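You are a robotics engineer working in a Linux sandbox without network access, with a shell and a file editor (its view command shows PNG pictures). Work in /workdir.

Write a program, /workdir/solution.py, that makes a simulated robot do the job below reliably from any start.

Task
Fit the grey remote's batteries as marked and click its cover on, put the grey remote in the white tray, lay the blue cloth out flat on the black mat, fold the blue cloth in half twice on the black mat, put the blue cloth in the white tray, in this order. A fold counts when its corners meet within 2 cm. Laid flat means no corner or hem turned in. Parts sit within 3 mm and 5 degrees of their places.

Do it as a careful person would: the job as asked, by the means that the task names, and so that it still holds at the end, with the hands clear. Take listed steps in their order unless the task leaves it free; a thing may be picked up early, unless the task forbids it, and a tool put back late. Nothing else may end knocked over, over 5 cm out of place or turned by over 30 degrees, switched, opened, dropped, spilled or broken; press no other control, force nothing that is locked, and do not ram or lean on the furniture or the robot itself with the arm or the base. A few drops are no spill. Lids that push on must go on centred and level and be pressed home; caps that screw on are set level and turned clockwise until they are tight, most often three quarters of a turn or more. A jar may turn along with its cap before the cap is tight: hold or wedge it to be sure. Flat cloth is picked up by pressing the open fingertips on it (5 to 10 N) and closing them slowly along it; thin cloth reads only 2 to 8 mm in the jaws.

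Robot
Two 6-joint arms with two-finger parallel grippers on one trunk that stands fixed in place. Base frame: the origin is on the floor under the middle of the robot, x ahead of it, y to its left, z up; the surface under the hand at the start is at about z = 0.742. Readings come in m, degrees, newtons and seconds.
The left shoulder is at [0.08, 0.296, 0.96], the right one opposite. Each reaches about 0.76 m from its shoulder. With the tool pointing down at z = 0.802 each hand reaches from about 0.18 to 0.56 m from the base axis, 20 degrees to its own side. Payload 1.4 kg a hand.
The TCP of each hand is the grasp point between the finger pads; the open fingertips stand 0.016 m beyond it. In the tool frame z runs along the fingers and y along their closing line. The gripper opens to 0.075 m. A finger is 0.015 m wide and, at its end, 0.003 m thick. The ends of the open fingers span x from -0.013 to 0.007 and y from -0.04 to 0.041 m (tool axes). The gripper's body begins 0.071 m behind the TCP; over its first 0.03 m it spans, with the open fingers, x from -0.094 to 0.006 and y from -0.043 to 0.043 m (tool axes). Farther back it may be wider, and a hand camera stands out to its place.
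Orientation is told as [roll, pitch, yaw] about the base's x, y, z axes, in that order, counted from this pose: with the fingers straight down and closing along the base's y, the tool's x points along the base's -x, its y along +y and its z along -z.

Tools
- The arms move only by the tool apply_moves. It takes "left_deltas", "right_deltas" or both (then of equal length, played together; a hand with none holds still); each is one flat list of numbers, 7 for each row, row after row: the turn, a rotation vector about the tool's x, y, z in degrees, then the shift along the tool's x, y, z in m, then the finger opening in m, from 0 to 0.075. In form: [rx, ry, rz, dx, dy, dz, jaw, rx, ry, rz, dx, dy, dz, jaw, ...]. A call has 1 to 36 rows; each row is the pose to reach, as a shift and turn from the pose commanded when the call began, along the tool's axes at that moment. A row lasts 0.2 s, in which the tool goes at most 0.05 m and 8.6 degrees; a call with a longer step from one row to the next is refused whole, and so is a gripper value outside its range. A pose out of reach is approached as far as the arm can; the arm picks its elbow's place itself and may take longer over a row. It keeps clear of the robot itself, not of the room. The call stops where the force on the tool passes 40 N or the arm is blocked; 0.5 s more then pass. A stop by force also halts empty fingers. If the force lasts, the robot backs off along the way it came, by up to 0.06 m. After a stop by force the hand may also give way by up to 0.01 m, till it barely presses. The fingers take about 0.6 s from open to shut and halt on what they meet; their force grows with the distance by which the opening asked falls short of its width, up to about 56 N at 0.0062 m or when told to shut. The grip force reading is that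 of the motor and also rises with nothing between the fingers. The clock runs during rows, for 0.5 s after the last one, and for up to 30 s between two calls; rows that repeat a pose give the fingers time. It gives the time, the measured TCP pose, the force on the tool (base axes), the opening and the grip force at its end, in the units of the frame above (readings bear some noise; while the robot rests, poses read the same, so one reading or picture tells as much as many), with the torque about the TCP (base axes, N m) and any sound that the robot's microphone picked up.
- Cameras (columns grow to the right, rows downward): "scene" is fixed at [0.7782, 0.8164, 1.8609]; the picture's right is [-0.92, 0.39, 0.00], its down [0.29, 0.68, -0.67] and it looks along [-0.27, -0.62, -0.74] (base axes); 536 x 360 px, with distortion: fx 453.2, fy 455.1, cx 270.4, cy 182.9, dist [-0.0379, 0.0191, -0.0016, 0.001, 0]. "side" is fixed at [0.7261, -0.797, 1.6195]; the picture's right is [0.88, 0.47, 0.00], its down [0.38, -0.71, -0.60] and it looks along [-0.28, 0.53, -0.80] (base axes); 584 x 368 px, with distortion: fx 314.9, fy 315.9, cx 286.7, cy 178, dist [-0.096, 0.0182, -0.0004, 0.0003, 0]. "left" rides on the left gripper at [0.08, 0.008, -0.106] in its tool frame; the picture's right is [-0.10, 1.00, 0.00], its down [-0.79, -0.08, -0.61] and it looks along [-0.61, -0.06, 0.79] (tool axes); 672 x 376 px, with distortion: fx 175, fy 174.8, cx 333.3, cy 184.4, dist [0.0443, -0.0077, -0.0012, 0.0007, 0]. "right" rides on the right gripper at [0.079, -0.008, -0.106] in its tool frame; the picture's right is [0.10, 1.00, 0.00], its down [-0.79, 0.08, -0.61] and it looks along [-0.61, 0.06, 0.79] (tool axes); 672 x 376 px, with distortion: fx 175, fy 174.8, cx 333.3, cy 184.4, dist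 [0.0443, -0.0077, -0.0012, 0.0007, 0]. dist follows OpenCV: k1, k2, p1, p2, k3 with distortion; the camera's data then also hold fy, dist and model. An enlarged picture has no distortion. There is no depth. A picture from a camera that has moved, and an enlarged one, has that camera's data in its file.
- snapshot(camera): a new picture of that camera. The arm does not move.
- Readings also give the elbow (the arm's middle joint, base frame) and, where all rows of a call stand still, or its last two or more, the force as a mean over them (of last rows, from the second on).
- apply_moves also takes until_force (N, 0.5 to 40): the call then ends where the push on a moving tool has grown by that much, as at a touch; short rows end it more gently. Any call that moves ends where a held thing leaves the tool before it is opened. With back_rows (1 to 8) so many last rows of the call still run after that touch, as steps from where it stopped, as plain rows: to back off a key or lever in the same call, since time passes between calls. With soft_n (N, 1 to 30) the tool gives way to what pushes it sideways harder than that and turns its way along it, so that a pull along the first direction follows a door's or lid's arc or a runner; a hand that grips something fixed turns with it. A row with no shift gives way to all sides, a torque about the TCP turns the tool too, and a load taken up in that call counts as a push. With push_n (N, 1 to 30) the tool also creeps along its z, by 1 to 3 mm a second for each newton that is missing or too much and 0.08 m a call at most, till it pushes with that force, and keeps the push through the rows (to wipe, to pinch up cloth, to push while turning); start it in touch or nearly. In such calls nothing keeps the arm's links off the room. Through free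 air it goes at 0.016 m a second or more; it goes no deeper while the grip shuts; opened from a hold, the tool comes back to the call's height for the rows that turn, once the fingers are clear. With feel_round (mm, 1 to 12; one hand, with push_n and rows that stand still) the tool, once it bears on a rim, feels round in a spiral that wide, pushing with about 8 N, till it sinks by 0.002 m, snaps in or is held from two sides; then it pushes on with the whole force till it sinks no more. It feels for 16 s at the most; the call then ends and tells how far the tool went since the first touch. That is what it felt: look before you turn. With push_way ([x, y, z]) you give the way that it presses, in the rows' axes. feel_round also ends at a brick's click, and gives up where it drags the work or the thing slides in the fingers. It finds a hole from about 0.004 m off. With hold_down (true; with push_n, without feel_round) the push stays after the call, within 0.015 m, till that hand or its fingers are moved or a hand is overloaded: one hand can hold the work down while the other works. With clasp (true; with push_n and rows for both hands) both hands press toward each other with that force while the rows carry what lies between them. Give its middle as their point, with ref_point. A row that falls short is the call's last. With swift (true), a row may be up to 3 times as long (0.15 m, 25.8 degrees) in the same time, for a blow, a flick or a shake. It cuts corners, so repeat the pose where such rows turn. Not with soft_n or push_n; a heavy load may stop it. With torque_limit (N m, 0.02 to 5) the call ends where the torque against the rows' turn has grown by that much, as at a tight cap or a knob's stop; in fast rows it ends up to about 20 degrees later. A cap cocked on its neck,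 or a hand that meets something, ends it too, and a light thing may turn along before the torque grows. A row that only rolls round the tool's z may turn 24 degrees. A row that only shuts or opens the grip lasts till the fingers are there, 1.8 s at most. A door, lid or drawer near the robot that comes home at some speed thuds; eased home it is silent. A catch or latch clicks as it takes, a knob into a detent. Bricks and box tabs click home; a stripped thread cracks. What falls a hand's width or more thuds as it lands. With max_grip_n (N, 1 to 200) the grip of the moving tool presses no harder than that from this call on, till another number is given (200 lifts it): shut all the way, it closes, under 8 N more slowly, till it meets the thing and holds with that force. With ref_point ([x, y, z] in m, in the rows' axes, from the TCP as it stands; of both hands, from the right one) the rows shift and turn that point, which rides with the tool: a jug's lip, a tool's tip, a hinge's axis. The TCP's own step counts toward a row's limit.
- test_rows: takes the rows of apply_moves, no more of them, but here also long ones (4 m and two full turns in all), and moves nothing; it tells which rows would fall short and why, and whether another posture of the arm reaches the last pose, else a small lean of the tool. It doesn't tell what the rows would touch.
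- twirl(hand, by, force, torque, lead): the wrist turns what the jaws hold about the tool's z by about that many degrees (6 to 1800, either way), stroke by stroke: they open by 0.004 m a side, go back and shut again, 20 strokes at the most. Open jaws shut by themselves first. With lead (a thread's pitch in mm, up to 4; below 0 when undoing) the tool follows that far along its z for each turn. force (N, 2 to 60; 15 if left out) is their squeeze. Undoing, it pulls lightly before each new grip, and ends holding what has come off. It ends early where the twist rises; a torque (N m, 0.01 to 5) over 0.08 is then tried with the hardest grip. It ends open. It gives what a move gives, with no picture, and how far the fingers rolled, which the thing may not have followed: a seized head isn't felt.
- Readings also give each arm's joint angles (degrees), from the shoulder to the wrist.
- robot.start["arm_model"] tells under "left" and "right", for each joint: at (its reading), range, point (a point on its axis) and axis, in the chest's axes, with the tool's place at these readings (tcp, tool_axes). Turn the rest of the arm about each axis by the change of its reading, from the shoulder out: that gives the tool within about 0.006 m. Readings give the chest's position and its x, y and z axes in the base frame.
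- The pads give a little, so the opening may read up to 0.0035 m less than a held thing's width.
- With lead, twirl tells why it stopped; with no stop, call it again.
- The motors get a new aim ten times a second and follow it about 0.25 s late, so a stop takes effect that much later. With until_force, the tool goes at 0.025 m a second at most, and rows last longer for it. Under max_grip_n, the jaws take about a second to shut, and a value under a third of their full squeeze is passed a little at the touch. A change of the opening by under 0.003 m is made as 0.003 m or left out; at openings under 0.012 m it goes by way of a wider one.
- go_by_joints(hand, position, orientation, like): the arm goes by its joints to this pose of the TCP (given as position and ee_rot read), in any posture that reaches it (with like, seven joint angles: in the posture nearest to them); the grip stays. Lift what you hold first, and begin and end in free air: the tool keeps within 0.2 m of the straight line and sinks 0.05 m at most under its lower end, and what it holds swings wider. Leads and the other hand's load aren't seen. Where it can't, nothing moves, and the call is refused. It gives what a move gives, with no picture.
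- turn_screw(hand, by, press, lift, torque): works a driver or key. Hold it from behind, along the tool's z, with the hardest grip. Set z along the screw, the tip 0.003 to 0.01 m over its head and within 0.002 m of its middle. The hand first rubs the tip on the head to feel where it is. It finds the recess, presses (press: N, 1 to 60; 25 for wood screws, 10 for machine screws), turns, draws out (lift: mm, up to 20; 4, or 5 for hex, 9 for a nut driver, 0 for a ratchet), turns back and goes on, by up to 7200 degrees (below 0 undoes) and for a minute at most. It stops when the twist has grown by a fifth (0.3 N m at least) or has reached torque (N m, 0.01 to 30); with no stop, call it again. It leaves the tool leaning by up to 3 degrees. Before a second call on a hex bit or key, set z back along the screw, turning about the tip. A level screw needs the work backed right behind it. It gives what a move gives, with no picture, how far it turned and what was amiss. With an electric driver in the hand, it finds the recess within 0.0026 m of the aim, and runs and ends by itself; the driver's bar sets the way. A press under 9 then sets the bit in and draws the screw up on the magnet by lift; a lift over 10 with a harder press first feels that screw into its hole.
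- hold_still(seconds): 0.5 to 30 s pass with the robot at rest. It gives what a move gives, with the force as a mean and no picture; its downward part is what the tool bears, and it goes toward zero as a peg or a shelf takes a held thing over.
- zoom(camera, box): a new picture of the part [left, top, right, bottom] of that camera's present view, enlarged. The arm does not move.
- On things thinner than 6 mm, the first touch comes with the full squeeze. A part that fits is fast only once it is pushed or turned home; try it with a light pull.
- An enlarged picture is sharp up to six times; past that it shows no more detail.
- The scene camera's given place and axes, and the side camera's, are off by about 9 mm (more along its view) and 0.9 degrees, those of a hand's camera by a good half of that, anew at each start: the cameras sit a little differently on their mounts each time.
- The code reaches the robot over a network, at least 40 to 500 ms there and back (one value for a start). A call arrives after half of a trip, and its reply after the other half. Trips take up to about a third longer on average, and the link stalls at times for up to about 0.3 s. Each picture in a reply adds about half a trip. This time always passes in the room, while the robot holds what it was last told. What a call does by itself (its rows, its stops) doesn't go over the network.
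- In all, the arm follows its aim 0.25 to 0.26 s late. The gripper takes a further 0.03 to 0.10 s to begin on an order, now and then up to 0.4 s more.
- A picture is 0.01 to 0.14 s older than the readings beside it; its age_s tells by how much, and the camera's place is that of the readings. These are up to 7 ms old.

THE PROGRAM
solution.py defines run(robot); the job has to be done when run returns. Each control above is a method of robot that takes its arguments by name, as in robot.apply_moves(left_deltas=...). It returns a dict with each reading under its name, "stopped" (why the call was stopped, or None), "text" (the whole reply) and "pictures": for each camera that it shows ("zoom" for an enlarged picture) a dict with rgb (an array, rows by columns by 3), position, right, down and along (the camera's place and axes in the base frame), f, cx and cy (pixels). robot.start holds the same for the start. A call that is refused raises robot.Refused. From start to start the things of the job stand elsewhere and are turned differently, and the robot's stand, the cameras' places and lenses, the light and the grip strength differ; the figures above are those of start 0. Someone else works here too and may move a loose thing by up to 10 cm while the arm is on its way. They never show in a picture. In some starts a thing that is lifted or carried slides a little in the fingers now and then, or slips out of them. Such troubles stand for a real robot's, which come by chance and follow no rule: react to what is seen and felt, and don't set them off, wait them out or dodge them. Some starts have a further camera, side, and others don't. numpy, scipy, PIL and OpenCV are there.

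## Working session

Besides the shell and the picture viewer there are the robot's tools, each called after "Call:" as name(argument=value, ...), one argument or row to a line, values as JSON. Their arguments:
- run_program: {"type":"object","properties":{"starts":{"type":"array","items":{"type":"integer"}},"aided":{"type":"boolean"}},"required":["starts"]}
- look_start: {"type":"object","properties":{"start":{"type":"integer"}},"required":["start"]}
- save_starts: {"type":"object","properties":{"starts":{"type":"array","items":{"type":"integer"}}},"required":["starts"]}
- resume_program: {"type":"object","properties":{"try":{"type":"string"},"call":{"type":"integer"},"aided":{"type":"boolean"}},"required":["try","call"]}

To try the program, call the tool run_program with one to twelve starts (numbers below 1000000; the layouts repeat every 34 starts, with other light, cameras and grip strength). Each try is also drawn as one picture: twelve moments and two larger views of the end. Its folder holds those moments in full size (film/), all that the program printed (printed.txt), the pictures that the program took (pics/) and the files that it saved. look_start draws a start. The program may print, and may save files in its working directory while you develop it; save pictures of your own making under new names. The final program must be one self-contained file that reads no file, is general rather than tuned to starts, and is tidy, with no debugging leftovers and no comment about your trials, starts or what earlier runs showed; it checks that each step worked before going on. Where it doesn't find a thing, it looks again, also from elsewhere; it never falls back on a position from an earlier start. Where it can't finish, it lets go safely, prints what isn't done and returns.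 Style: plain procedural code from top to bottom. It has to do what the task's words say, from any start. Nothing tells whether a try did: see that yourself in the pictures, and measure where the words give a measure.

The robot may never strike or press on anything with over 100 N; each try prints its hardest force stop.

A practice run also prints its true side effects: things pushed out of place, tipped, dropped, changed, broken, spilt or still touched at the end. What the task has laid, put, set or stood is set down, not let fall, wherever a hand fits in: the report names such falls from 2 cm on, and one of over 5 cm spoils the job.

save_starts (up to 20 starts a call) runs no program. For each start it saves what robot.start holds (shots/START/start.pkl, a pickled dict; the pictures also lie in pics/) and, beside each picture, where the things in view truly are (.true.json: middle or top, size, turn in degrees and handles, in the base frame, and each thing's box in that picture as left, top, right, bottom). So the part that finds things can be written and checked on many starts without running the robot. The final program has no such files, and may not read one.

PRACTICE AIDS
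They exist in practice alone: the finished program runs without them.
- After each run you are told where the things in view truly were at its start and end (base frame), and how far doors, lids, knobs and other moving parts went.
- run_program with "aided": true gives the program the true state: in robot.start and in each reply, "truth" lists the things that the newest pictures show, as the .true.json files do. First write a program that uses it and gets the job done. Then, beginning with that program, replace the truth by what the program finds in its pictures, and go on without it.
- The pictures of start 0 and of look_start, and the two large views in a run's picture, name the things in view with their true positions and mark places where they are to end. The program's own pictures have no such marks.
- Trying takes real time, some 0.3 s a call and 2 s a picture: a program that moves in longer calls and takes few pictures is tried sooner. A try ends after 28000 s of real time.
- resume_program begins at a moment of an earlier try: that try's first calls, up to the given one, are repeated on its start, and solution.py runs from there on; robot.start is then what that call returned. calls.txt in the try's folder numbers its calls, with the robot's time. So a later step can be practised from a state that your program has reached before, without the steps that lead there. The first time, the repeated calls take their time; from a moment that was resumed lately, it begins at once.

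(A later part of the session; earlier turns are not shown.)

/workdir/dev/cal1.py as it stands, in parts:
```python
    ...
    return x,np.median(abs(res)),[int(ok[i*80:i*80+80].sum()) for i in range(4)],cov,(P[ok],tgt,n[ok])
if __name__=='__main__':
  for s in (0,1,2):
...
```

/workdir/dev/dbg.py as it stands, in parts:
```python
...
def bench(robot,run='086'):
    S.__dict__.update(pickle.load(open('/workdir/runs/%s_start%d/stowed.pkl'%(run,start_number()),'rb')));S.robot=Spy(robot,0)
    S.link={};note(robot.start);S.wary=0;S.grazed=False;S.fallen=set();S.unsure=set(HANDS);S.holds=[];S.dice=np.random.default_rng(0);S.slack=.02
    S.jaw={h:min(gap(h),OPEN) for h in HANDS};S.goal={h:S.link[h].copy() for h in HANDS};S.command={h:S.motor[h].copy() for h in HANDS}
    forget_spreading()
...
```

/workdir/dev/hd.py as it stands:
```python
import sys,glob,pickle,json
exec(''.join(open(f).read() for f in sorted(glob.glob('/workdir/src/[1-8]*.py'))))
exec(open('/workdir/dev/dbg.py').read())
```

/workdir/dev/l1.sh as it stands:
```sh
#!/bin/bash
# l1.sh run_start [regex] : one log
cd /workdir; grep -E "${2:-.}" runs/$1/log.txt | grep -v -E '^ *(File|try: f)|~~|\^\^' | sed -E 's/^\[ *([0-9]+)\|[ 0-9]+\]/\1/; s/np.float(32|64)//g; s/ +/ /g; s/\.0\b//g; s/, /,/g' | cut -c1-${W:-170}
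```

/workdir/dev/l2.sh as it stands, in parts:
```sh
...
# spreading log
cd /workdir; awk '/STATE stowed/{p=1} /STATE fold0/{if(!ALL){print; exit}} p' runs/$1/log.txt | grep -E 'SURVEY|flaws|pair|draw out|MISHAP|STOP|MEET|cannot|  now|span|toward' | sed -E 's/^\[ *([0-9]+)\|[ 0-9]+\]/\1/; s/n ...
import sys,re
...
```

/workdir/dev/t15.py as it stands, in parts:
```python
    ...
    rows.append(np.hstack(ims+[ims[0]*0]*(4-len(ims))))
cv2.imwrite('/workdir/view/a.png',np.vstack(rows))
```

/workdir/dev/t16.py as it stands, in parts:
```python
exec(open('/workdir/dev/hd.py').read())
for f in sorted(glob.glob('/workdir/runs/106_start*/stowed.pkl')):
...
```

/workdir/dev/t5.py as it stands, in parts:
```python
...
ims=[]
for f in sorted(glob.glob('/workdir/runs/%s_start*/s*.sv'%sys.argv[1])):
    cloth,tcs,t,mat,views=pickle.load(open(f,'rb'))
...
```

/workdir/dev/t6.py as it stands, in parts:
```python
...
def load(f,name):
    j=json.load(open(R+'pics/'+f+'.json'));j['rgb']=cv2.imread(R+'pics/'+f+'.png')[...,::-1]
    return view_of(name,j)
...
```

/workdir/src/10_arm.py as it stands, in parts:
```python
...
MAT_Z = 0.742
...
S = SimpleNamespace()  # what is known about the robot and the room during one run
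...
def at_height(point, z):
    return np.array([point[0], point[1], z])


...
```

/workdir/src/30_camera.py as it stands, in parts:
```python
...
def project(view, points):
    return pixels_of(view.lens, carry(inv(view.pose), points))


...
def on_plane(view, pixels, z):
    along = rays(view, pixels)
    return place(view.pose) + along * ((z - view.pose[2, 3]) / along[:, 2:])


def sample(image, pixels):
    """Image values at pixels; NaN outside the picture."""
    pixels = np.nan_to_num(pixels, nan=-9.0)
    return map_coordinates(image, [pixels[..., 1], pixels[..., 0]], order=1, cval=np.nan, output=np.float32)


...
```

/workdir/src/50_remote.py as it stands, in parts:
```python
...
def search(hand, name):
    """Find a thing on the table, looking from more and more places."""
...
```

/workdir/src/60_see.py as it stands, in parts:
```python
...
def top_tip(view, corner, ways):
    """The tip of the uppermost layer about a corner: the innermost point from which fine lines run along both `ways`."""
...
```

```bash
cd /workdir; for s in 60 61 62 63 64 65 66 67 68 69 70 71; do echo "== $s roll $(( (s%3)*20 )) H $(( (s+s/3)%3 ))"; dev/l1.sh 107_start$s | W=150 awk '/STATE fold2/{p=1} /SURVEY/{p=0} p' | grep -E 'taken|lifted|turned|towed|placed| off|splayed|MISHAP|tail' | sed -E 's/open //; s/ d \[.*,([0-9]+)\]/ D\1/' ; done | head -120
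```

```text
== 60 roll 0 H 2
== 61 roll 20 H 0
== 62 roll 40 H 1
927 taken [[351,-290,6],[341,-275,6],[341,-277,1],[352,-283,3]] 0.24 top 48 D18
932 lifted [[358,-285,4],[348,-270,4],[346,-275,1],[357,-280,3]] 0.14 top 154 D18
938 tail [ 353. -288. 744.] end [ 464. -427. 742.] -60
938 turned [[388,-267,3],[401,-264,5],[416,-250,1],[405,-257,3]] 0.14 top 153 D32
944 towed [[461,-418,9],[472,-413,15],[490,-402,33],[478,-407,22]] 0.15 top 151 D41
946 turned [[466,-420,7],[477,-418,8],[501,-411,22],[488,-410,9]] 0.14 top 148 D39
950 placed [[459,-438,4],[468,-433,6],[492,-409,6],[477,-421,5]] 0.23 top 52 D43
953 off [[459,-438,4],[468,-433,6],[492,-409,6],[477,-421,5]] 0.25 top 40 D43
953 MISHAP the right hand cannot reach [ 0.548 -0.572 0.772]
== 63 roll 0 H 0
1089 taken [[350,-276,9],[364,-275,18],[350,-276,1],[376,-277,2]] 0.22 top 51 D27
1093 lifted [[352,-275,6],[366,-275,16],[352,-276,1],[379,-276,2]] 0.19 top 98 D27
1101 tail [ 350. -275. 744.] end [ 468. -419. 743.] -42
1101 turned [[383,-261,24],[374,-282,20],[396,-260,24],[397,-288,3]] 0.13 top 96 D37
1110 towed [[450,-416,20],[440,-438,17],[468,-395,15],[462,-403,15]] 0.16 top 90 D51
1113 turned [[452,-432,20],[445,-455,18],[468,-407,14],[463,-416,15]] 0.16 top 98 D53
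1116 placed [[449,-436,20],[444,-459,18],[460,-412,13],[457,-421,15]] 0.18 top 44 D50
1120 off [[449,-435,20],[444,-458,18],[460,-411,13],[457,-420,15]] 0.19 top 47 D50
1135 splayed [[453,-438,21],[447,-459,18],[465,-414,13],[462,-424,15]] 0.2 top 38 D48
== 64 roll 20 H 1
1381 taken [[347,-215,16],[342,-217,12],[334,-223,5],[331,-222,1]] 0.23 top 49 D23
1386 lifted [[364,-215,6],[359,-217,4],[344,-223,3],[341,-220,1]] 0.13 top 155 D24
1394 tail [ 333. -224. 744.] end [ 409. -381. 742.] -39
1394 turned [[346,-246,3],[353,-238,4],[363,-220,5],[370,-219,1]] 0.14 top 155 D36
1402 towed [[385,-412,4],[389,-402,3],[403,-372,5],[413,-371,3]] 0.14 top 150 D49
1406 turned [[404,-439,5],[403,-429,3],[404,-395,7],[413,-390,3]] 0.13 top 156 D50
1410 placed [[404,-431,19],[402,-427,12],[405,-395,14],[412,-391,3]] 0.24 top 39 D44
1415 off [[405,-429,20],[401,-426,13],[406,-394,15],[412,-390,3]] 0.26 top 37 D43
1415 MISHAP the right hand cannot reach [ 0.541 -0.49 0.772]
== 65 roll 40 H 2
1251 taken [[347,-127,1],[380,-238,4],[363,-246,4],[384,-240,17]] 0.23 top 45 D120
1258 lifted [[332,-229,112],[352,-275,87],[351,-262,63],[334,-314,109]] 0.12 top 271 D85
1265 tail [ 368. -244. 744.] end [ 469. -395. 741.] -46
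1265 turned [[383,-220,106],[338,-234,87],[350,-233,63],[303,-204,109]] 0.12 top 272 D82
1271 towed [[487,-373,100],[443,-387,80],[457,-387,56],[408,-354,99]] 0.12 top 265 D81
1272 turned [[486,-375,101],[443,-395,80],[458,-393,57],[402,-365,99]] 0.12 top 266 D85
1279 placed [[520,-429,14],[474,-443,7],[476,-413,3],[453,-431,7]] 0.16 top 54 D67
1283 off [[519,-430,13],[474,-443,7],[476,-413,3],[452,-431,7]] 0.17 top 54 D67
1283 MISHAP the right hand cannot reach [ 0.575 -0.509 0.771]
== 66 roll 0 H 1
1411 taken [[316,-176,12],[337,-195,13],[348,-199,3],[342,-209,13]] 0.24 top 52 D42
1416 lifted [[327,-185,1],[349,-203,10],[359,-196,2],[355,-208,11]] 0.13 top 152 D37
1425 tail [ 336. -205. 744.] end [ 334. -345. 742.] -43
1425 turned [[344,-214,1],[327,-224,1],[371,-232,6],[370,-256,5]] 0.14 top 153 D54
1433 towed [[319,-346,19],[297,-352,3],[331,-346,17],[391,-384,3]] 0.14 top 148 D100
1438 turned [[323,-363,19],[311,-386,3],[332,-356,15],[410,-357,3]] 0.14 top 148 D103
1442 placed [[326,-363,22],[312,-385,3],[335,-357,16],[410,-355,3]] 0.2 top 55 D102
1447 off [[326,-363,23],[312,-385,3],[335,-356,16],[410,-355,3]] 0.21 top 46 D102
1460 splayed [[323,-364,25],[308,-385,3],[332,-359,15],[408,-365,3]] 0.24 top 39 D102
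== 67 roll 20 H 2
== 68 roll 40 H 0
1230 taken [[335,-204,11],[332,-202,8],[335,-204,7],[329,-206,9]] 0.24 top 58 D7
1233 lifted [[342,-203,11],[339,-201,8],[335,-204,7],[330,-206,9]] 0.2 top 104 D13
1240 tail [ 330. -203. 744.] end [ 451. -380. 740.] -25
1240 turned [[403,-182,11],[406,-181,7],[412,-174,8],[413,-169,10]] 0.2 top 102 D16
1249 towed [[456,-377,16],[456,-375,12],[458,-365,13],[462,-362,16]] 0.21 top 93 D16
1252 turned [[451,-404,16],[450,-403,11],[445,-394,12],[446,-389,16]] 0.21 top 90 D16
1255 placed [[456,-407,16],[455,-406,11],[450,-398,13],[451,-393,16]] 0.24 top 66 D15
1258 off [[457,-405,16],[456,-406,12],[450,-398,13],[451,-393,16]] 0.26 top 38 D14
1258 MISHAP the right hand cannot reach [ 0.597 -0.45 0.771]
== 69 roll 0 H 2
730 taken [[349,-205,9],[344,-187,15],[330,-205,6],[340,-208,12]] 0.23 top 54 D25
737 lifted [[295,-262,105],[284,-257,122],[284,-240,74],[279,-257,86]] 0.11 top 279 D51
744 tail [ 328. -206. 744.] end [ 424. -364. 742.] -22
744 turned [[278,-168,104],[284,-155,121],[298,-164,74],[288,-153,84]] 0.1 top 279 D50
750 towed [[376,-326,99],[381,-315,115],[397,-324,70],[386,-312,80]] 0.1 top 276 D49
752 turned [[363,-360,98],[362,-349,114],[382,-351,69],[366,-346,79]] 0.1 top 277 D49
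759 placed [[441,-389,11],[453,-382,17],[436,-376,6],[432,-374,19]] 0.2 top 55 D23
762 off [[441,-389,11],[453,-382,17],[436,-375,6],[431,-373,17]] 0.22 top 49 D24
762 MISHAP the right hand cannot reach [ 0.578 -0.427 0.772]
== 70 roll 20 H 0
== 71 roll 40 H 1
759 taken [[307,-163,7],[314,-176,18],[301,-176,8],[310,-189,1]] 0.21 top 51 D27
763 lifted [[313,-160,4],[319,-175,13],[307,-171,5],[317,-182,1]] 0.14 top 153 D23
769 tail [ 306. -188. 744.] end [ 435. -384. 741.] -53
769 turned [[352,-189,6],[337,-194,15],[346,-181,4],[334,-190,1]] 0.13 top 151 D19
777 towed [[460,-398,8],[439,-408,17],[451,-384,8],[442,-395,3]] 0.14 top 146 D28
778 turned [[460,-399,8],[440,-412,16],[450,-388,8],[442,-400,3]] 0.13 top 150 D27
782 placed [[469,-399,10],[447,-413,19],[455,-390,12],[447,-400,3]] 0.21 top 50 D28
785 off [[470,-398,10],[447,-413,19],[455,-390,12],[447,-400,3]] 0.22 top 59 D29
785 MISHAP the right hand cannot reach [ 0.534 -0.516 0.772]
```

```bash
cd /workdir; cat > dev/l3.py <<'E'
import sys,re,glob
# fold log: python3 dev/l3.py RUN [starts]
run=sys.argv[1]
for d in sorted(glob.glob('/workdir/runs/%s_start*'%run)):
    s=d.split('start')[-1]
    if len(sys.argv)>2 and s not in sys.argv[2:]: continue
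    print('==',s);o=''
    for l in open(d+'/log.txt'):
        m=re.match(r'\[ *(\d+)\|[ \d]+\] *(.*)',l)
        if not m: continue
        t,x=m[1],m[2]
        dd=re.search(r'open (\S+) top (\d+) d \[(.*)\]',x)
        if x.startswith('STATE fold'): print(o);o=' %s F%s/%s'%(t,x.split()[1][4:].split('_')[0],x.split()[-1])
        elif x.startswith('MISHAP'): o+=' !'+x[7:32]
        elif x.startswith('miss'): o+=' '+re.sub(r"[ '{}]|\.0|left|right|misses|:",'',x)
        elif dd and not o.split()[1:2]==['F-1'] and o:
            v=[int(k) for k in dd[3].split(',')];tag=x.split()[0]
            if tag in('now','off','splayed','placed'): o+=' %s(%s)'%(tag[0],'%d,%d'%tuple(v[:2]) if v[-1]>200 and v[0]<150 else dd[1] if v[0]>=150 else v[-1])
        elif dd and x.startswith('now'): o+=' '+dd[1][1:]
    print(o)
E
python3 dev/l3.py 107 | cut -c1-330
```

```text
== 60
 .21 n(196) n(36,108) n(95,206) n(142,294) n(0.87) n(0.91) n(0.92)
 583 F0/330 !the cloth could not be pi n(0.93) !the right hand was stoppe n(0.93) !the right hand was stoppe n(0.93) n(0.93)
 783 F0/487 !the right hand was stoppe n(0.92) !the right hand was stoppe n(0.93) !the right hand was stoppe n(0.92) n(0.92) n(0.98)
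 994 F0/631 p(31,51) o(16,30) [-12,14],[8,-9] [1,-4],[-2,-4] n(11,15)
 1190 F1/748 !a layer stayed behind
== 61
 .27 n(105) n(0.52) !the cloth has moved n(58,103) n(125,149) n(70,98) n(129,129) n(98,196) n(0.86) n(0.86) n(0.86) n(0.89) n(0.9) n(0.93) n(0.92)
 1033 F0/596 p(37,43) o(30,49) [17,-8],[1,-7] [33,-11],[2,-7] [-13,-4],[2,-8] n(21,90)
 1235 F1/719 !a layer stayed behind n(31,92) !a layer stayed behind n(40,88) !a layer stayed behind
== 62
 .22 n(148) !the cloth is not where it n(75,93) n(0.53) n(0.91) n(0.97) n(0.99)
 529 F0/317 p(36,48) o(20,32) [7,12],[12,-12] [4,4],[3,-8] [7,4],[2,-8] n(9,23)
 726 F1/446 !a layer stayed behind n(5,24) p(54) o(38) miss[-17.14.] miss[-4.-2.] n(19)
 894 F2/569 p(43) o(43) !the right hand cannot rea n(43)
 963 F-1/624 n(179) n(38,77) n(50,225) !the cloth has moved n(50,225) !the cloth has moved n(50,225) n(42,89) n(90,281)
== 63
 .25 n(151) n(114,176) n(100,179) n(0.81) n(0.97) n(0.96) n(0.97)
 706 F0/367 p(45,51) o(16,22) [-5,10],[-2,-10] [-1,4],[-1,-10] [-0,4],[-3,-10] n(19,19)
 915 F1/489 p(62) o(49) miss[1.-2.] n(27)
 1047 F2/564 p(50) o(50) s(48)
== 64
 .22 n(157) n(199) n(64,161) n(0.79) n(0.89) n(0.88) n(0.91)
 689 F0/377 !the right hand was stoppe n(0.91) !the right hand was stoppe n(0.9)
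 784 F-1/442 n(0.96) !the right hand was stoppe n(0.96) n(0.96)
 971 F0/546 p(43,45) o(23,24) [-12,14],[12,-16] [-3,2],[2,-8] [-4,0],[3,-8] n(5,11)
 1173 F1/666 p(63) o(33) miss[16.-0.] miss[5.2.] miss[3.3.] n(20)
 1339 F2/768 p(44) o(43) !the right hand cannot rea n(43)
 1423 F-1/826 n(54,65) n(0.97)
 1570 F0/908 p(33,33) o(27,89) [-19,13],[5,-18] [-4,-2],[1,-11] [-5,-3],[3,-11]
== 65
 .21 n(174) n(68,234) !the cloth is not where it n(74,100) n(74,204) n(65,159) n(0.56) n(0.79) n(0.9) n(0.9) n(0.9) n(0.95)
 870 F0/584 p(41,61) o(26,39) [44,2],[20,-8] [19,2],[6,-8] [17,4],[2,-5] n(19,22)
 1080 F1/722 p(115) o(120) miss[33.-25.] miss[7.1.] miss[-0.-7.] n(119)
 1220 F2/823 p(67) o(67) !the right hand cannot rea n(67)
 1290 F-1/880 n(68,82) n(48,196) n(148,244)
== 66
 .26 !the cloth could not be gr n(189) n(94,94) n(69,199) !the left arm was stopped  n(86,107) n(0.79) n(0.93) n(0.96) n(0.96) n(0.96) n(0.93) n(0.94) n(0.96) n(0.96)
 1000 F0/555 p(31,54) o(17,19) [-16,13],[-14,-10] [-1,-4],[-2,-16] [4,-4],[-3,-15] n(16,24)
 1205 F1/678 p(54) o(31) miss[36.-15.] miss[-16.-7.] miss[-26.18.] n(37)
 1369 F2/779 p(102) o(102) s(102)
== 67
 .24 n(138) n(120,181) n(143,230) !the cloth has moved n(143,230) !the cloth has moved n(143,230) n(112,146) n(0.94) n(0.93)
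 502 F0/303 p(29,87) o(23,50) [16,3],[31,-12] [2,3],[-3,-10] [1,3],[-2,-10] n(14,22)
 686 F1/425 !a layer stayed behind n(14,16) !a layer stayed behind n(16,17) !a layer stayed behind n(17,17)
 828 F-1/541 n(10,13) n(12,160) n(23,46) n(36,106) n(74,149)
== 68
 .23 n(175) n(34,88) n(56,133) n(127,263) n(147,268) !the cloth could not be pi n(147,268) n(0.91) n(0.88) n(0.88) n(0.96)
 801 F0/462 p(37,38) o(15,19) [16,-7],[-9,2] [5,-6],[-5,-0] [5,-4],[-5,-1] n(5,10)
 1037 F1/604 p(45) o(12) miss[-9.-6.] miss[-9.-3.] miss[-6.-5.] n(6)
 1193 F2/706 p(15) o(14) !the right hand cannot rea n(14)
 1266 F-1/763 n(47,80) n(127,176) n(0.92)
 1498 F0/902 p(42,46) o(14,24) [1,9],[-3,-8] [-2,8],[-3,-8] [-4,-4],[-7,-4] n(7,21)
 1684 F1/1023 p(50) o(28) miss[-15.12.] miss[-3.-3.]
== 69
 .3 n(162) n(47,97) !the cloth has moved n(47,97) n(113,156) n(114,127) n(0.94) n(0.97)
 441 F0/297 p(47,54) o(11,20) [3,2],[10,-5] [3,2],[5,-4] n(10,10)
 590 F1/403 p(51) o(42) miss[-0.18.] miss[2.2.] n(15)
 699 F2/494 p(23) o(24) !the right hand cannot rea n(24)
 769 F-1/551 n(63,111) n(41,152) n(0.86) n(0.94) n(0.92) n(0.93)
 1141 F0/801 p(30,38) o(22,26) [-2,13],[15,1] [1,1],[10,-1] [2,2],[5,1] n(8,14)
 1326 F1/934 !a layer stayed behind
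== 70
 .26 n(136) n(92,202) n(0.84) n(0.96)
 387 F0/245 p(44,52) o(16,27) [13,18],[0,-14] [2,-1],[-6,-7] [2,-1],[-5,-7] n(12,13)
 535 F-1/355 n(12,13) n(11,33) n(39,47) n(61,77) n(0.83) n(0.9) n(0.9) n(0.96) n(0.96) n(0.92) n(0.91)
 1169 F0/767 p(42,50) o(6,12) [-11,14],[5,-10] [-7,-0],[-1,-1] [-3,-2],[-0,-0] n(4,5)
 1337 F1/886 p(55) o(42) miss[-5.5.] miss[-2.6.] miss[-3.5.]
== 71
 .25 n(185) n(93,155) n(0.97) n(0.95)
 359 F0/230 p(42,50) o(17,18) [-7,7],[8,-11] [-1,1],[4,-8] [-3,0],[5,-8] n(7,12)
 533 F1/352 !a layer stayed behind n(4,8) !a layer stayed behind n(5,24) p(73) o(56) miss[2.4.] n(25)
 727 F2/511 p(28) o(29) !the right hand cannot rea n(29)
 794 F-1/568 n(176) n(58,204) n(0.69) n(0.93) n(0.96) n(0.96) n(0.97)
 1312 F0/910 p(27,44) o(18,21) [-9,0],[-0,1] [1,-4],[-1,-1] n(12,15)
 1462 F1/1017 p(49) o(29) miss[3.5.] miss[2.5.]
```

```bash
cd /workdir; for s in 60 62 63 64 67 68 69 70 71; do echo "== $s"; W=200 dev/l1.sh 107_start$s | awk '/STATE fold1/{p=1} /placed|STATE fold-1/{p=0} {if(/  *now /)n=$0} p{ if(/nip right/){print n; print}; if(/ lifted|behind \[/)print }' | sed -E 's/ open.*//; s/[()]//g' | head -12; done
```

```text
== 60
1190 now [[340,-265,2],[348,-269,9],[340,40,3],[330,44,13]]
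1222 nip right 0.04 gap 0.0018 in -0 up -3 [2.1,1.5,0.4,-6.3,-2.6,1.1]
1226 behind [0. 1.] [0. 1.]
1226 lifted [[340,-265,2],[345,-263,10],[332,-57,112],[329,44,12]]
== 62
726 now [[347,30,3],[326,38,5],[340,-277,1],[345,-283,5]]
755 nip right 0.04 gap 0.0019 in 2 up -1 [2.2,1.6,2.9,1.4,2,3.1]
759 behind [0. 0.96] [0. 1.]
759 lifted [[353,-66,115],[327,37,6],[340,-277,1],[344,-282,5]]
773 now [[351,35,3],[327,38,6],[340,-277,1],[341,-275,5]]
801 nip right 0.04 gap 0.0026 in 1 up -1 [1.8,1.4,1.8,2.6,2.5,2.4]
805 behind [0. 0.19] [0. 1.]
805 lifted [[358,-73,109],[339,-76,113],[341,-277,1],[341,-275,5]]
== 63
915 now [[340,20,3],[323,28,1],[350,-276,1],[368,-282,3]]
951 nip right 0.04 gap 0.0022 in -7 up -2 [1.8,1.1,-1.2,-3.5,-6,-5.3]
956 behind [0. 0. 0.11] [1. 1. 1.]
956 lifted [[331,-66,111],[340,-54,112],[350,-276,1],[366,-278,3]]
== 64
1173 now [[329,87,1],[328,83,3],[336,-230,8],[331,-223,1]]
1209 nip right 0.04 gap 0.002 in -5 up -1 [2.3,1.7,-0.1,-4.7,-10.8,-5.1]
1213 behind [0. 0. 0.] [0.21 1. 1. ]
1213 lifted [[342,9,115],[332,-21,115],[333,-223,7],[331,-223,1]]
== 67
686 now [[393,-269,2],[379,-267,5],[374,50,1],[395,45,3]]
716 nip right 0.04 gap 0.0018 in 4 up -2 [2.4,1.5,3.6,1.9,-3.3,3.5]
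719 behind [0. 1. 0.97] [0. 1. 1.]
719 lifted [[394,-268,2],[379,-267,6],[375,50,1],[395,-38,111]]
733 now [[394,-268,2],[379,-267,6],[375,50,1],[386,41,3]]
763 nip right 0.04 gap 0.0018 in 4 up -2 [2.3,2.4,2.8,4.5,-0.5,2.2]
767 behind [0. 0.96 0.84] [0. 1. 1.]
767 lifted [[394,-268,2],[378,-267,4],[370,45,2],[397,-70,127]]
781 now [[391,-256,3],[379,-266,7],[370,45,1],[385,52,1]]
811 nip right 0.04 gap 0.0018 in 6 up -2 [2,1.6,2.5,0.4,0.1,6.9]
814 behind [0. 0.85 0.74] [0. 1. 1.]
814 lifted [[390,-260,3],[378,-268,3],[369,41,1],[399,-53,125]]
== 68
1037 now [[333,109,1],[338,105,9],[334,-202,9],[331,-205,11]]
1069 nip right 0.04 gap 0.003 in 3 up -2 [2.5,2.6,3.2,3.8,1.1,3.4]
1073 behind [0. 0. 0.] [1. 0. 1.]
1073 lifted [[347,-11,113],[342,-14,112],[334,-202,9],[331,-205,11]]
1684 now [[328,-209,6],[333,-205,4],[335,105,1],[354,97,4]]
1715 nip right 0.04 gap 0.0025 in 0 up -2 [2,1.4,2,2.2,2.5,2.4]
1719 behind [0. 0. 0.01] [1. 0. 1.]
1719 lifted [[328,-207,7],[333,-205,4],[342,-2,108],[358,-4,107]]
== 69
590 now [[344,99,4],[337,106,1],[327,-207,8],[332,-208,17]]
617 nip right 0.04 gap 0.0028 in 1 up -1 [2.6,2.1,1.7,1.8,-2.5,0.2]
620 behind [0. 0. 0.15] [1. 0. 1.]
620 lifted [[334,-9,104],[342,7,103],[327,-207,8],[332,-205,17]]
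1326 now [[324,-215,4],[329,-205,12],[333,91,3],[328,97,1]]
1354 nip right 0.04 gap 0.0018 in 2 up -1 [2,1.7,0.9,-2,2,1.7]
1357 behind [1. 0. 0.83] [1. 0. 1.]
1357 lifted [[324,-215,5],[329,-202,12],[334,-13,109],[328,95,1]]
== 70
1337 now [[333,78,10],[331,75,10],[330,-234,1],[332,-234,6]]
1368 nip right 0.04 gap 0.0022 in -8 up 1 [2.3,1.7,-4.1,-9,-3.9,-4.5]
1372 behind [0. 0. 0.44] [1. 1. 1.]
1372 lifted [[336,-38,113],[335,-3,107],[329,-233,1],[325,-217,4]]
== 71
533 now [[333,118,1],[332,112,5],[313,-199,7],[307,-190,1]]
563 nip right 0.04 gap 0.0019 in 2 up -2 [2.4,2.1,1.6,-6.9,-1,3.5]
567 behind [0. 1. 0.94] [0. 1. 1.]
567 lifted [[334,118,4],[323,11,116],[310,-194,9],[307,-190,1]]
582 now [[333,118,1],[336,120,3],[308,-190,9],[307,-190,1]]
613 nip right 0.04 gap 0.0019 in -1 up -2 [2.1,2.1,2.2,-1.5,1.7,1.4]
616 behind [0. 1. 0.91] [0. 1. 1.]
616 lifted [[332,117,6],[333,13,107],[309,-193,9],[307,-190,1]]
630 now [[331,117,1],[334,114,3],[290,-175,9],[307,-190,1]]
658 nip right 0.04 gap 0.0033 in 1 up -2 [1.8,2.6,2.8,3,0.3,3.3]
662 behind [0. 0. 0.] [0. 1. 1.]
662 lifted [[320,29,113],[332,10,110],[290,-175,9],[307,-190,1]]
```

```bash
cd /workdir; grep -c "stayed behind" runs/106_start*/log.txt | tr '\n' ' '; echo; W=330 dev/l1.sh 107_start60 | awk '$1>=583 && $1<=665' | cut -c1-330 | head -30; echo; W=420 dev/l1.sh 107_start64 'STOP|MISHAP|MEET|>>' | head -14; dev/l1.sh 107_start70 | awk '$1>=530 && $1<=540'
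```

```text
runs/106_start35/log.txt:0 runs/106_start39/log.txt:0 runs/106_start45/log.txt:1 runs/106_start46/log.txt:0 runs/106_start50/log.txt:0 runs/106_start51/log.txt:0 runs/106_start52/log.txt:0 runs/106_start53/log.txt:0 runs/106_start54/log.txt:0 runs/106_start55/log.txt:0 runs/106_start56/log.txt:0 runs/106_start57/log.txt:0 
583 SURVEY 9 area 0.94 [(0,165,14),(1,165,16),(2,169,24),(3,94,1),(4,94,2),(5,70,4),(6,177,87),(7,104,3)]
583 now [[563,-245,1],[269,-255,1],[259,42,1],[551,67,1]] open 0.92 top 24 d [293,294,297,312,419,427]
583 flaws [-9. 10. 1. 9.] 11 sides [284. 294. 302. 321.] slack 11
583 rect [310. 288. 293. 293.] fill 1.04 box [22. 10. 5. 5.]
583 STATE fold0_330 call 330
608 nip left 0.04 gap 0.0025 in 1 up -4 [(1.6),(1.1),(1.7),(1.6),(2.8),(2.7)]
612 >> 351 MEET
632 nip right 0.04 gap 0 in 13 up 50 [(18.2),(5.3),(-0),(17.6),(0.4),(12.2)]
637 >> 371 MEET
658 nip right 0.05 gap 0 in 2 up 45 [(12.3),(0.1),(14.8),(0.8),(10.4),(-0.5),(16.2),(4.9)]
663 >> 393 MEET

326 >> 177 left tool
432 >> 236 left tool
496 >> 272 left tool
641 >> 353 MEET
653 >> 361 MEET
711 >> 390 left tool
725 >> 400 MEET
727 MISHAP the right hand was stopped on its way
728 >> 402 MEET
758 >> 422 left tool
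772 >> 432 MEET
774 MISHAP the right hand was stopped on its way
776 >> 434 MEET
806 >> 455 left tool
531 top [-3. -6.] true [[-6,-9,9],[-10,1,1]]
531 misses {'left': [2,-1],'right': [-5,-7]}
535 SURVEY 21 area 0.52 [(0,92,1),(1,90,2),(2,93,3),(3,97,4)]
535 now [[340,117,2],[346,113,12],[316,-195,9],[312,-185,1]] open 0.5 top 18 d [12,13,301,304,310,313]
535 rect [311. 152. 303. 151.] fill 1.07 box [ 9. 11. 3. 5.]
535 STATE fold-1_355 call 355
535 pair 0.31 left [(2,-95),(3,85)] stalls 0
```

```bash
cd /workdir; f(){ echo "== $1"; W=150 dev/l1.sh 107_start$1 | awk -v a=$2 -v b=$3 '$1>=a && $1<=b' | grep -v -E 'STATE|SURVEY|rect|>>|apart|behind|misses|slid (left|right)|flaws' | sed -E 's/ open.*//; s/[()]//g; s/\. /,/g; s/\.\]/]/g'; }; f 61 1033 1235; f 64 1570 1700
```

```text
== 61
1033 now [[338,165,3],[621,138,1],[623,-146,1],[326,-148,3]]
1059 nip left 0.04 gap 0.0017 in -4 up -3 [1.3,1.3,1.6,1.4,-1.8,-1.1]
1084 nip right 0.04 gap 0.0022 in 3 up -2 [1,0.9,1.8,2.5,3.7,4.1]
1084 taken [[364,166,31],[621,138,1],[622,-147,1],[357,-128,31]]
1092 span 0.265
1092 hung [[288,157,347],[271,116,49],[286,-182,70],[287,-151,352]]
1104 draped [[404,154,76],[315,117,18],[330,-179,14],[406,-146,78]]
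1104 bottom [[315,126],[325,-174]] [0.027 0.034]
1108 placed [[359,126,24],[318,116,18],[330,-179,14],[363,-164,23]]
1116 off [[363,132,11],[317,116,18],[330,-179,14],[341,-157,31]]
1146 smoothed [[359,138,9],[307,122,19],[330,-179,14],[414,-150,7]]
1173 smoothed [[360,137,9],[306,122,19],[326,-183,11],[411,-153,6]]
1176 top [19,-7] true [[46,-9,9],[-9,3,19]]
1179 top [ 3,-6] true [[0,-9,11]]
1195 slid [[348,135,9],[307,122,19],[326,-183,11],[411,-153,6]]
1202 top [ 35,-10] true [[34,-8,9],[-8,3,19]]
1204 top [ 4,-6] true [[0,-9,11]]
1221 slid [[322,128,10],[301,126,14],[326,-183,11],[411,-152,7]]
1228 top [-11,-3] true [[7,-2,10],[-14,-2,14]]
1230 top [ 4,-7] true [[0,-9,11]]
1235 now [[322,128,10],[301,126,14],[326,-183,11],[411,-152,7]]
== 64
1570 now [[323,-202,10],[634,-191,1],[613,117,18],[309,100,14]]
1599 nip left 0.04 gap 0.0022 in 0 up -3 [1.2,1,1.6,1.9,2.6,2.2]
1626 nip right 0.04 gap 0.002 in 1 up -2 [1.5,1.6,3.1,2.9,2.8,3]
1626 taken [[350,-192,29],[634,-191,1],[613,117,18],[329,87,29]]
1636 span 0.267
1636 hung [[286,-211,348],[271,-178,61],[296,79,65],[276,83,345]]
1648 draped [[405,-206,75],[335,-206,17],[329,101,1],[393,82,74]]
1648 bottom [[332,99],[334,-205]] [0.031 0.032]
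1652 placed [[367,-201,20],[335,-206,17],[329,100,1],[356,87,15]]
1657 off [[348,-184,22],[335,-206,17],[329,101,1],[347,83,87]]
1688 smoothed [[348,-185,22],[335,-206,17],[327,101,1],[323,103,9]]
```

```bash
cd /workdir; f(){ echo "== $1"; W=150 dev/l1.sh 107_start$1 | awk -v a=$2 -v b=$3 '$1>=a && $1<=b' | grep -v -E 'STATE|SURVEY|rect|>>|apart|behind|misses|slid (left|right)|flaws|nip|taken' | sed -E 's/ open.*//; s/[()]//g; s/\. /,/g; s/\.\]/]/g'; }; f 65 1080 1220; f 66 1205 1369; f 63 915 1047; f 71 630 727
```

```text
== 65
1080 now [[374,47,1],[379,-236,4],[363,-246,4],[394,56,1]]
1107 hem 0.031 left [372,45,744] right [ 366,-244,744] end [ 394,-204,744]
1111 lifted [[370,1,59],[379,-236,4],[363,-246,4],[399,-33,102]]
1116 placed [[343,-133,5],[379,-236,4],[363,-246,4],[395,-201,20]]
1126 swept [[349,-148,23],[379,-236,4],[363,-246,4],[395,-201,19]]
1133 pinned [[348,-127,11],[379,-236,4],[363,-246,4],[395,-201,19]]
1137 off [[349,-127,11],[379,-236,4],[363,-246,4],[389,-212,16]]
1146 stroked [[350,-127,15],[378,-239,4],[363,-246,3],[393,-266,9]]
1155 stroked [[351,-128,16],[382,-238,4],[363,-246,3],[414,-267,8]]
1164 stroked [[350,-135,11],[385,-244,3],[363,-246,4],[405,-265,7]]
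1174 top [ 37,-21] true [[19,1,3],[-3,-1,4],[40,-20,8]]
1174 miss [ 33,-25]
1190 slid [[345,-128,1],[380,-238,4],[363,-246,3],[380,-237,19]]
1194 top [11,5] true [[14,7,4],[-3,-1,3],[14,8,19]]
1194 miss [7,1]
1210 slid [[345,-128,1],[379,-238,4],[363,-246,3],[380,-237,19]]
1216 top [ 4,-3] true [[13,7,4],[-3,-1,3],[14,8,19]]
1216 miss [-0,-7]
1220 now [[345,-128,1],[379,-238,4],[363,-246,3],[380,-237,19]]
== 66
1205 now [[332,93,4],[335,87,19],[333,-191,4],[344,-209,16]]
1240 hem 0.035 left [334,92,744] right [ 339,-204,744] end [ 366,-158,744]
1245 lifted [[340,2,104],[352,-25,114],[332,-193,4],[344,-209,15]]
1252 placed [[342,-156,21],[356,-175,41],[332,-194,4],[344,-210,15]]
1262 swept [[342,-156,21],[356,-174,41],[332,-194,4],[343,-210,15]]
1271 pinned [[342,-155,22],[356,-174,42],[332,-194,4],[343,-210,15]]
1275 off [[348,-196,19],[353,-213,18],[332,-196,3],[341,-212,11]]
1286 stroked [[345,-212,22],[345,-215,6],[330,-200,1],[339,-217,7]]
1297 stroked [[350,-214,17],[351,-218,4],[335,-213,4],[339,-218,4]]
1309 stroked [[346,-216,13],[351,-221,4],[336,-217,3],[338,-218,2]]
1320 top [ 40,-11] true [[6,-13,12],[12,-18,4],[-4,-14,3],[-2,-15,2]]
1320 miss [ 36,-15]
1340 slid [[307,-188,12],[326,-207,6],[336,-217,3],[338,-218,2]]
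1344 top [-12,-3] true [[-32,16,12],[-14,-3,6],[-4,-14,3],[-2,-15,2]]
1344 miss [-16,-7]
1361 slid [[314,-187,12],[337,-202,15],[347,-202,3],[342,-211,14]]
1365 top [-22,22] true [[-25,17,12],[-3,1,15],[7,1,3],[2,-8,14]]
1365 miss [-26,18]
1369 now [[314,-187,12],[337,-202,15],[347,-202,3],[342,-211,14]]
== 63
915 now [[340,20,3],[323,28,1],[350,-276,1],[368,-282,3]]
951 hem 0.024 left [326,28,744] right [ 356,-283,744] end [ 380,-247,744]
956 lifted [[331,-66,111],[340,-54,112],[350,-276,1],[366,-278,3]]
964 placed [[341,-257,23],[367,-225,33],[350,-276,1],[367,-278,4]]
974 swept [[342,-260,23],[366,-224,30],[350,-276,1],[367,-278,4]]
984 pinned [[342,-260,24],[366,-223,29],[350,-276,1],[366,-278,4]]
993 off [[342,-271,15],[369,-253,40],[350,-276,1],[366,-278,4]]
1004 stroked [[341,-272,11],[353,-274,22],[350,-276,1],[366,-278,3]]
1016 stroked [[346,-274,14],[361,-272,23],[350,-276,1],[371,-280,3]]
1029 stroked [[344,-277,7],[357,-280,19],[350,-276,1],[371,-279,3]]
1041 top [5,2] true [[-11,7,6],[2,3,18],[-5,8,1],[16,3,3]]
1041 miss [ 1,-2]
1047 now [[344,-277,6],[357,-280,18],[350,-276,1],[371,-279,3]]
== 71
630 now [[331,117,1],[334,114,3],[290,-175,9],[307,-190,1]]
658 hem 0.032 left [331,116,744] right [ 294,-173,744] end [ 327,-135,744]
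662 lifted [[320,29,113],[332,10,110],[290,-175,9],[307,-190,1]]
667 placed [[308,-123,29],[320,-143,32],[290,-175,10],[307,-190,1]]
676 swept [[309,-123,29],[321,-143,32],[290,-175,10],[307,-190,1]]
683 pinned [[309,-123,29],[321,-143,33],[290,-175,11],[307,-190,1]]
687 off [[303,-140,24],[313,-167,16],[290,-175,8],[307,-191,1]]
695 stroked [[300,-166,8],[310,-172,16],[290,-175,6],[307,-191,1]]
705 stroked [[305,-168,8],[318,-173,16],[298,-179,8],[307,-191,1]]
714 stroked [[301,-167,7],[311,-181,18],[298,-180,8],[307,-191,1]]
723 top [6,8] true [[6,7,7],[18,-5,18],[5,-6,8],[15,-16,1]]
723 miss [2,4]
727 now [[301,-167,7],[311,-181,18],[298,-180,8],[307,-191,1]]
```

```bash
cd /workdir; cat > dev/t17.py <<'E'
exec(open('/workdir/dev/hd.py').read())
def cases(runs=('106','107')):
    for run in runs:
        for d in sorted(glob.glob('/workdir/runs/%s_start*'%run)):
            fs=sorted(glob.glob(d+'/h*.view'))
            if not fs: continue
            S.__dict__.update(pickle.load(open(d+'/stowed.pkl','rb')));S.wary=0
            for f in fs:
                t,corner,ways=pickle.load(open(f[:-4]+'tc','rb'))
                yield f,pickle.load(open(f,'rb')),t,corner,ways
if __name__=='__main__':
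    out=[]
    for f,v,t,corner,ways in cases():
        tip=top_tip(v,corner,ways)
        near=[p for p in t if np.linalg.norm(p-corner)<.11]
        top=max(near,key=lambda p:p[2])
        d=[np.linalg.norm((p-tip)[:2]) for p in near] if tip is not None else [1]
        e=np.linalg.norm((top-tip)[:2]) if tip is not None else 1
        out.append((f,len(near),e,min(d)))
    pickle.dump(out,open('/tmp/tt.pkl','wb'))
    for n in (2,4):
        e=np.array([o[2] for o in out if o[1]==n]);print(n,len(e),np.round(np.percentile(e,[25,50,75,90])*1000),(e>.009).sum())
    print([ (o[0][14:].replace('_start','/'),o[1],round(o[2]*1000)) for o in out if o[2]>.011])
E
OMP_NUM_THREADS=1 python3 dev/t17.py
```

```text
2 126 [ 3.  4. 11. 16.] 39
4 32 [ 2.  4. 18. 27.] 12
[('106/45/h040.view', 4, 15), ('106/50/h028.view', 2, 15), ('106/50/h030.view', 2, 13), ('106/54/h026.view', 2, 12), ('106/54/h027.view', 2, 11), ('106/54/h028.view', 2, 12), ('106/54/h029.view', 2, 13), ('106/54/h030.view', 2, 11), ('106/54/h031.view', 2, 12), ('106/54/h044.view', 4, 22), ('106/54/h045.view', 4, 19), ('106/56/h015.view', 2, 23), ('107/60/h059.view', 2, 16), ('107/61/h025.view', 2, 30), ('107/61/h027.view', 2, 45), ('107/62/h017.view', 2, 19), ('107/62/h021.view', 2, 13), ('107/62/h041.view', 4, 23), ('107/62/h042.view', 4, 17), ('107/63/h018.view', 2, 13), ('107/63/h019.view', 2, 15), ('107/63/h020.view', 2, 11), ('107/63/h021.view', 2, 14), ('107/63/h023.view', 2, 16), ('107/64/h075.view', 2, 17), ('107/64/h079.view', 2, 12), ('107/65/h022.view', 2, 63), ('107/65/h023.view', 2, 24), ('107/65/h024.view', 2, 43), ('107/65/h025.view', 2, 17), ('107/65/h026.view', 2, 36), ('107/65/h027.view', 2, 16), ('107/65/h042.view', 3, 15), ('107/66/h026.view', 2, 16), ('107/66/h043.view', 4, 33), ('107/66/h044.view',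 4, 27), ('107/66/h045.view', 4, 29), ('107/67/h020.view', 2, 35), ('107/67/h021.view', 2, 14), ('107/67/h023.view', 2, 15), ('107/68/h067.view', 2, 13), ('107/68/h069.view', 2, 20), ('107/68/h083.view', 4, 27), ('107/68/h084.view', 4, 22), ('107/70/h041.view', 2, 13), ('107/71/h045.view', 4, 17)]
```

```bash
cd /workdir; cat > dev/t18.py <<'E'
exec(open('/workdir/dev/t17.py').read().split("if __name__")[0])
want=sys.argv[1:];ims=[]
for f,v,t,corner,ways in cases():
    key=f[14:].replace('_start','/').replace('.view','')
    if key not in want: continue
    tip=top_tip(v,corner,ways)
    g=np.arange(-.03,.075,.0003);grid=at_height(corner,MAT_Z+.005)+g[::-1,None,None]*ways[0]+g[None,:,None]*ways[1]
    px=project(v,grid);im=np.nan_to_num(np.stack([sample(v.rgb[...,k].astype(np.float32),px) for k in(2,1,0)],-1))
    im=np.clip(im*150/np.percentile(im.mean(2),85),0,255).astype(np.uint8)
    def uv(p):
        q=on_plane(v,project(v,np.array([p])),MAT_Z+.005)[0];a,b=np.dot(ways,q-corner);return int((b+.03)/.0003),int((.075-a)/.0003)
    for p in t:
        if np.linalg.norm(p-corner)<.11: cv2.circle(im,uv(p),6,(0,0,255),1);cv2.putText(im,'%d'%round((p[2]-MAT_Z)*1000),tuple(np.add(uv(p),(-22,14)).tolist()),0,.4,(0,0,255),1)
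    if tip is not None: cv2.circle(im,uv(tip),3,(0,255,0),-1)
    cv2.putText(im,key,(3,345),0,.45,(0,255,255),1);ims.append(im)
while len(ims)%4: ims.append(ims[0]*0)
cv2.imwrite('/workdir/view/a.png',np.vstack([np.hstack(ims[i:i+4]) for i in range(0,len(ims),4)]))
E
OMP_NUM_THREADS=1 python3 dev/t18.py 106/45/h040 106/50/h028 106/54/h026 106/54/h044 106/56/h015 107/62/h017 107/62/h041 107/63/h019 107/65/h022 107/66/h043 107/67/h020 107/68/h083
```

```text
(no output)
```

View /workdir/view/a.png

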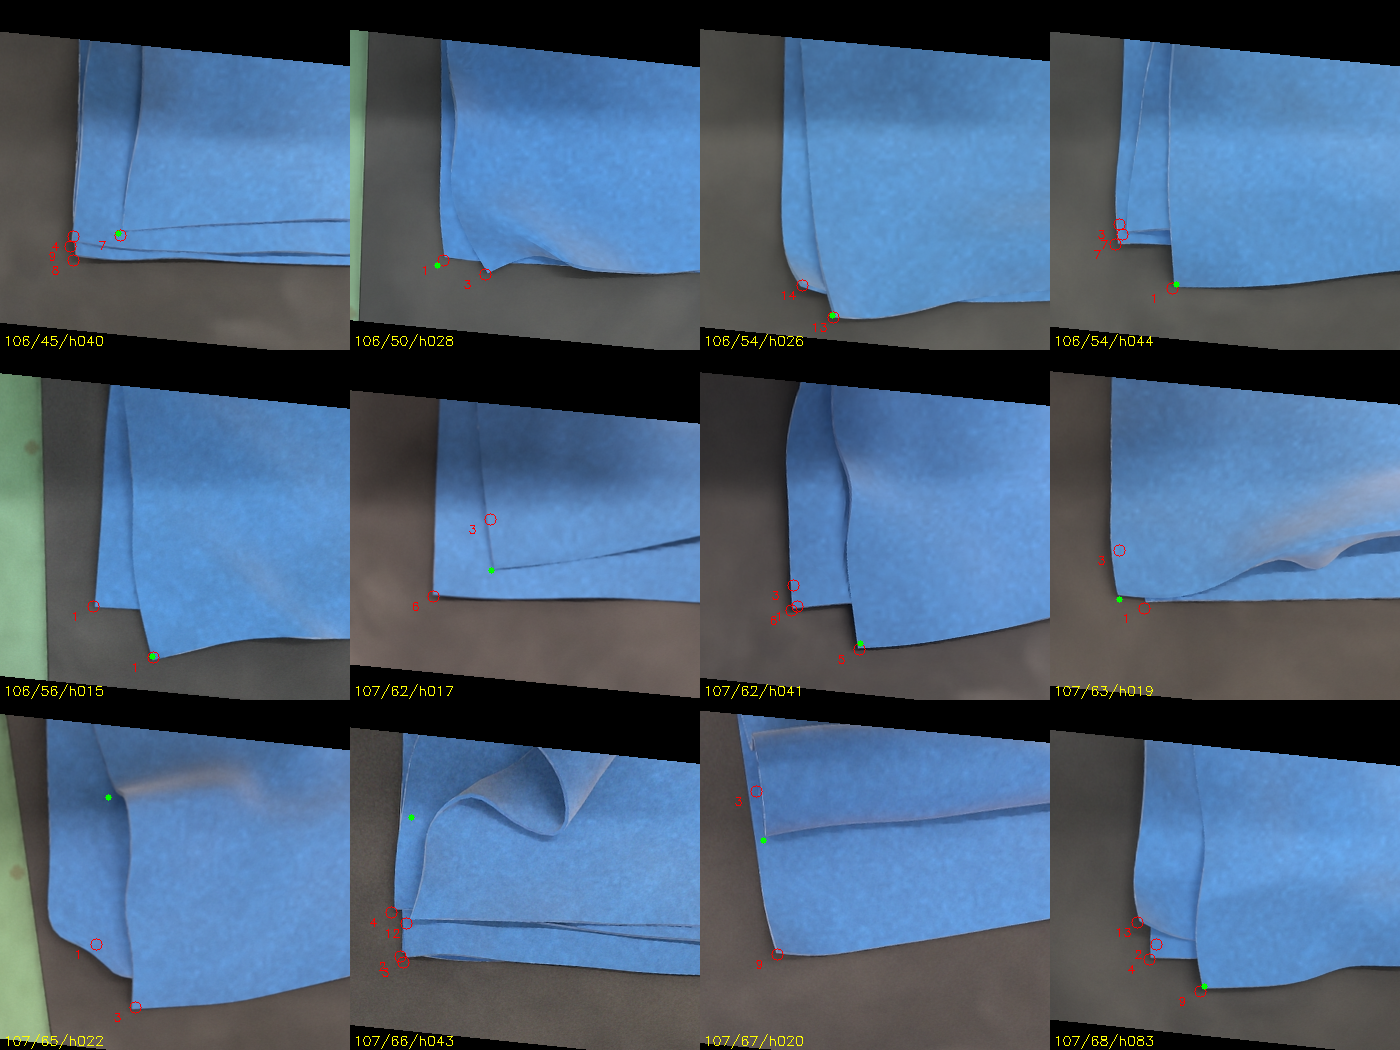

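```bash
cd /workdir; ls -d runs/098*; W=190 dev/l1.sh $(basename $(ls -d runs/098*|tail -1)) | sed -E 's/[()]//g' | head -30; grep -l -i "midline\|58" dev/*.py runs/098*/*.py 2>/dev/null | head; ls runs/098*/ | head -30; cat dev/x1.py | head -40
```

```text
runs/098_start22
916 SURVEY 1 area 0.50 [0,90,4,1,94,1,2,103,3,3,98,2]
916 now [[385,101,11],[346,-199,15],[341,-201,1],[376,100,12]] open 0.49 top 20 d [9,15,300,302,303,305]
916 tips [[ 371. 95. 744.]
 [ 344. -202. 744.]
 [ 496. -212. 744.]
 [ 509. 94. 744.]]
934 >> 19 left tool
949 nip right 0.045 gap 0.0021 in 0 up -2
949 met [-1. 0. -4.]
949 nipped [[378,91,3],[358,-195,13],[350,-196,1],[388,98,12]] open 0.47 top 32 d [14,15,287,288,294,297]
958 apart 0.06135722061464659 0.04451907944088007
975 nip left 0.045 gap 0.0104 in 0 up -4
975 met [-1. -2. -5.]
975 nipped [[369,72,1],[353,-174,15],[349,-186,1],[389,82,11]] open 0.43 top 42 d [19,24,247,258,259,271]
979 apart 0.05321087374389229
979 hung [[370,-31,40],[363,-81,60],[341,-65,47],[384,-48,32]] open 0.09 top 196 d [23,30,45,48,49,54]
984 apart 0.05388863740962217
984 mid [[365,-34,4],[367,-116,1],[355,-59,4],[385,-42,3]] open 0.18 top 120 d [22,27,34,58,76,82]
988 apart 0.06365408385848745
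988 placed [[367,-59,3],[367,-116,1],[345,-79,10],[386,-62,12]] open 0.25 top 44 d [21,31,44,44,57,58]
998 off [[367,-59,2],[367,-116,1],[345,-80,11],[385,-62,11]] open 0.27 top 38 d [20,32,43,44,57,58]
1002 SURVEY 13 area 0.25 [0,85,5,1,84,3,2,134,1,3,132,2,4,67,4]
1002 now [[367,-59,2],[367,-116,1],[345,-80,11],[385,-62,11]] open 0.27 top 38 d [20,32,43,44,57,58]
dev/t6.py
runs/098_start22/solution.py
calls.txt
film
film.png
log.txt
m002.png
m003.png
m004.png
m005.png
m006.png
m007.png
m008.png
m009.png
m010.png
m011.png
m012.png
m014.png
pics
printed.txt
s001.png
s001.sv
s013.png
s013.sv
solution.py
x.png
x.view
def slanted(hand, point, height, lean=40):
    out = heading(point - SHOULDER[hand])
    return leaning(hand, at_height(point, MAT_Z + height), out, lean * way(out))

def anchor(hand, point, force=8):
    rise(hand, MAT_Z + 0.06)
    glide(hand, slanted(hand, point, 0.06, 45), 0)
    go(hand, slanted(hand, point, 0.0, 45), step=0.008, pause=1)
    press(hand, force)

def iron(corner, middle):
    out = unit(at_height(corner - middle, 0))
    hand = "left" if out[1] > 0 else "right"
    azimuth = heading(corner - SHOULDER[hand])
    yaw = azimuth + wrap(heading(out) + 90 - azimuth, 180)
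    pose = lambda along, height: leaning(hand, at_height(corner + along * out, MAT_Z + height), yaw, P.lean * out)
    travel(hand, pose(-P.start, 0.08), 0, pause=1)
    for back in np.arange(0.11, 0.3, 0.02):
        d = arms_apart({hand: pose(-P.start, 0), OTHER[hand]: slanted(OTHER[hand], corner - back * out, 0, 45)})
        if d > 0.045: break
    DBG('iron', hand, round(yaw), round(back, 2), round(d, 3), room(hand, pose(0.01, 0)), np.degrees(np.arccos(-pose(0, 0)[2, 2])))
    mark(look_closely(hand, square(corner - 0.02 * out, 0.04)), [corner])
    anchor(OTHER[hand], corner - back * out)
    go(hand, pose(-P.start, 0.012), step=0.012, pause=1)
    settle(hand, pose(-P.start, 0.012), 0.002, 2, 0.004)
    go(hand, pose(-P.start, P.z), step=0.005, pause=1); show(hand, 'down'); peek(hand)
    go(hand, pose(-0.02, P.z), step=0.006); show(hand, 'mid'); peek(hand)
    go(hand, pose(0.015, P.z), step=0.006); show(hand, 'end')
    go(hand, pose(0.02, 0.03), pose(-P.start, 0.08), pause=1)
    mark(look_closely(hand, square(corner - 0.02 * out, 0.04)), [corner]); tc('ironed')
    press(OTHER[hand], 0)
    rise(OTHER[hand], MAT_Z + 0.08)
```

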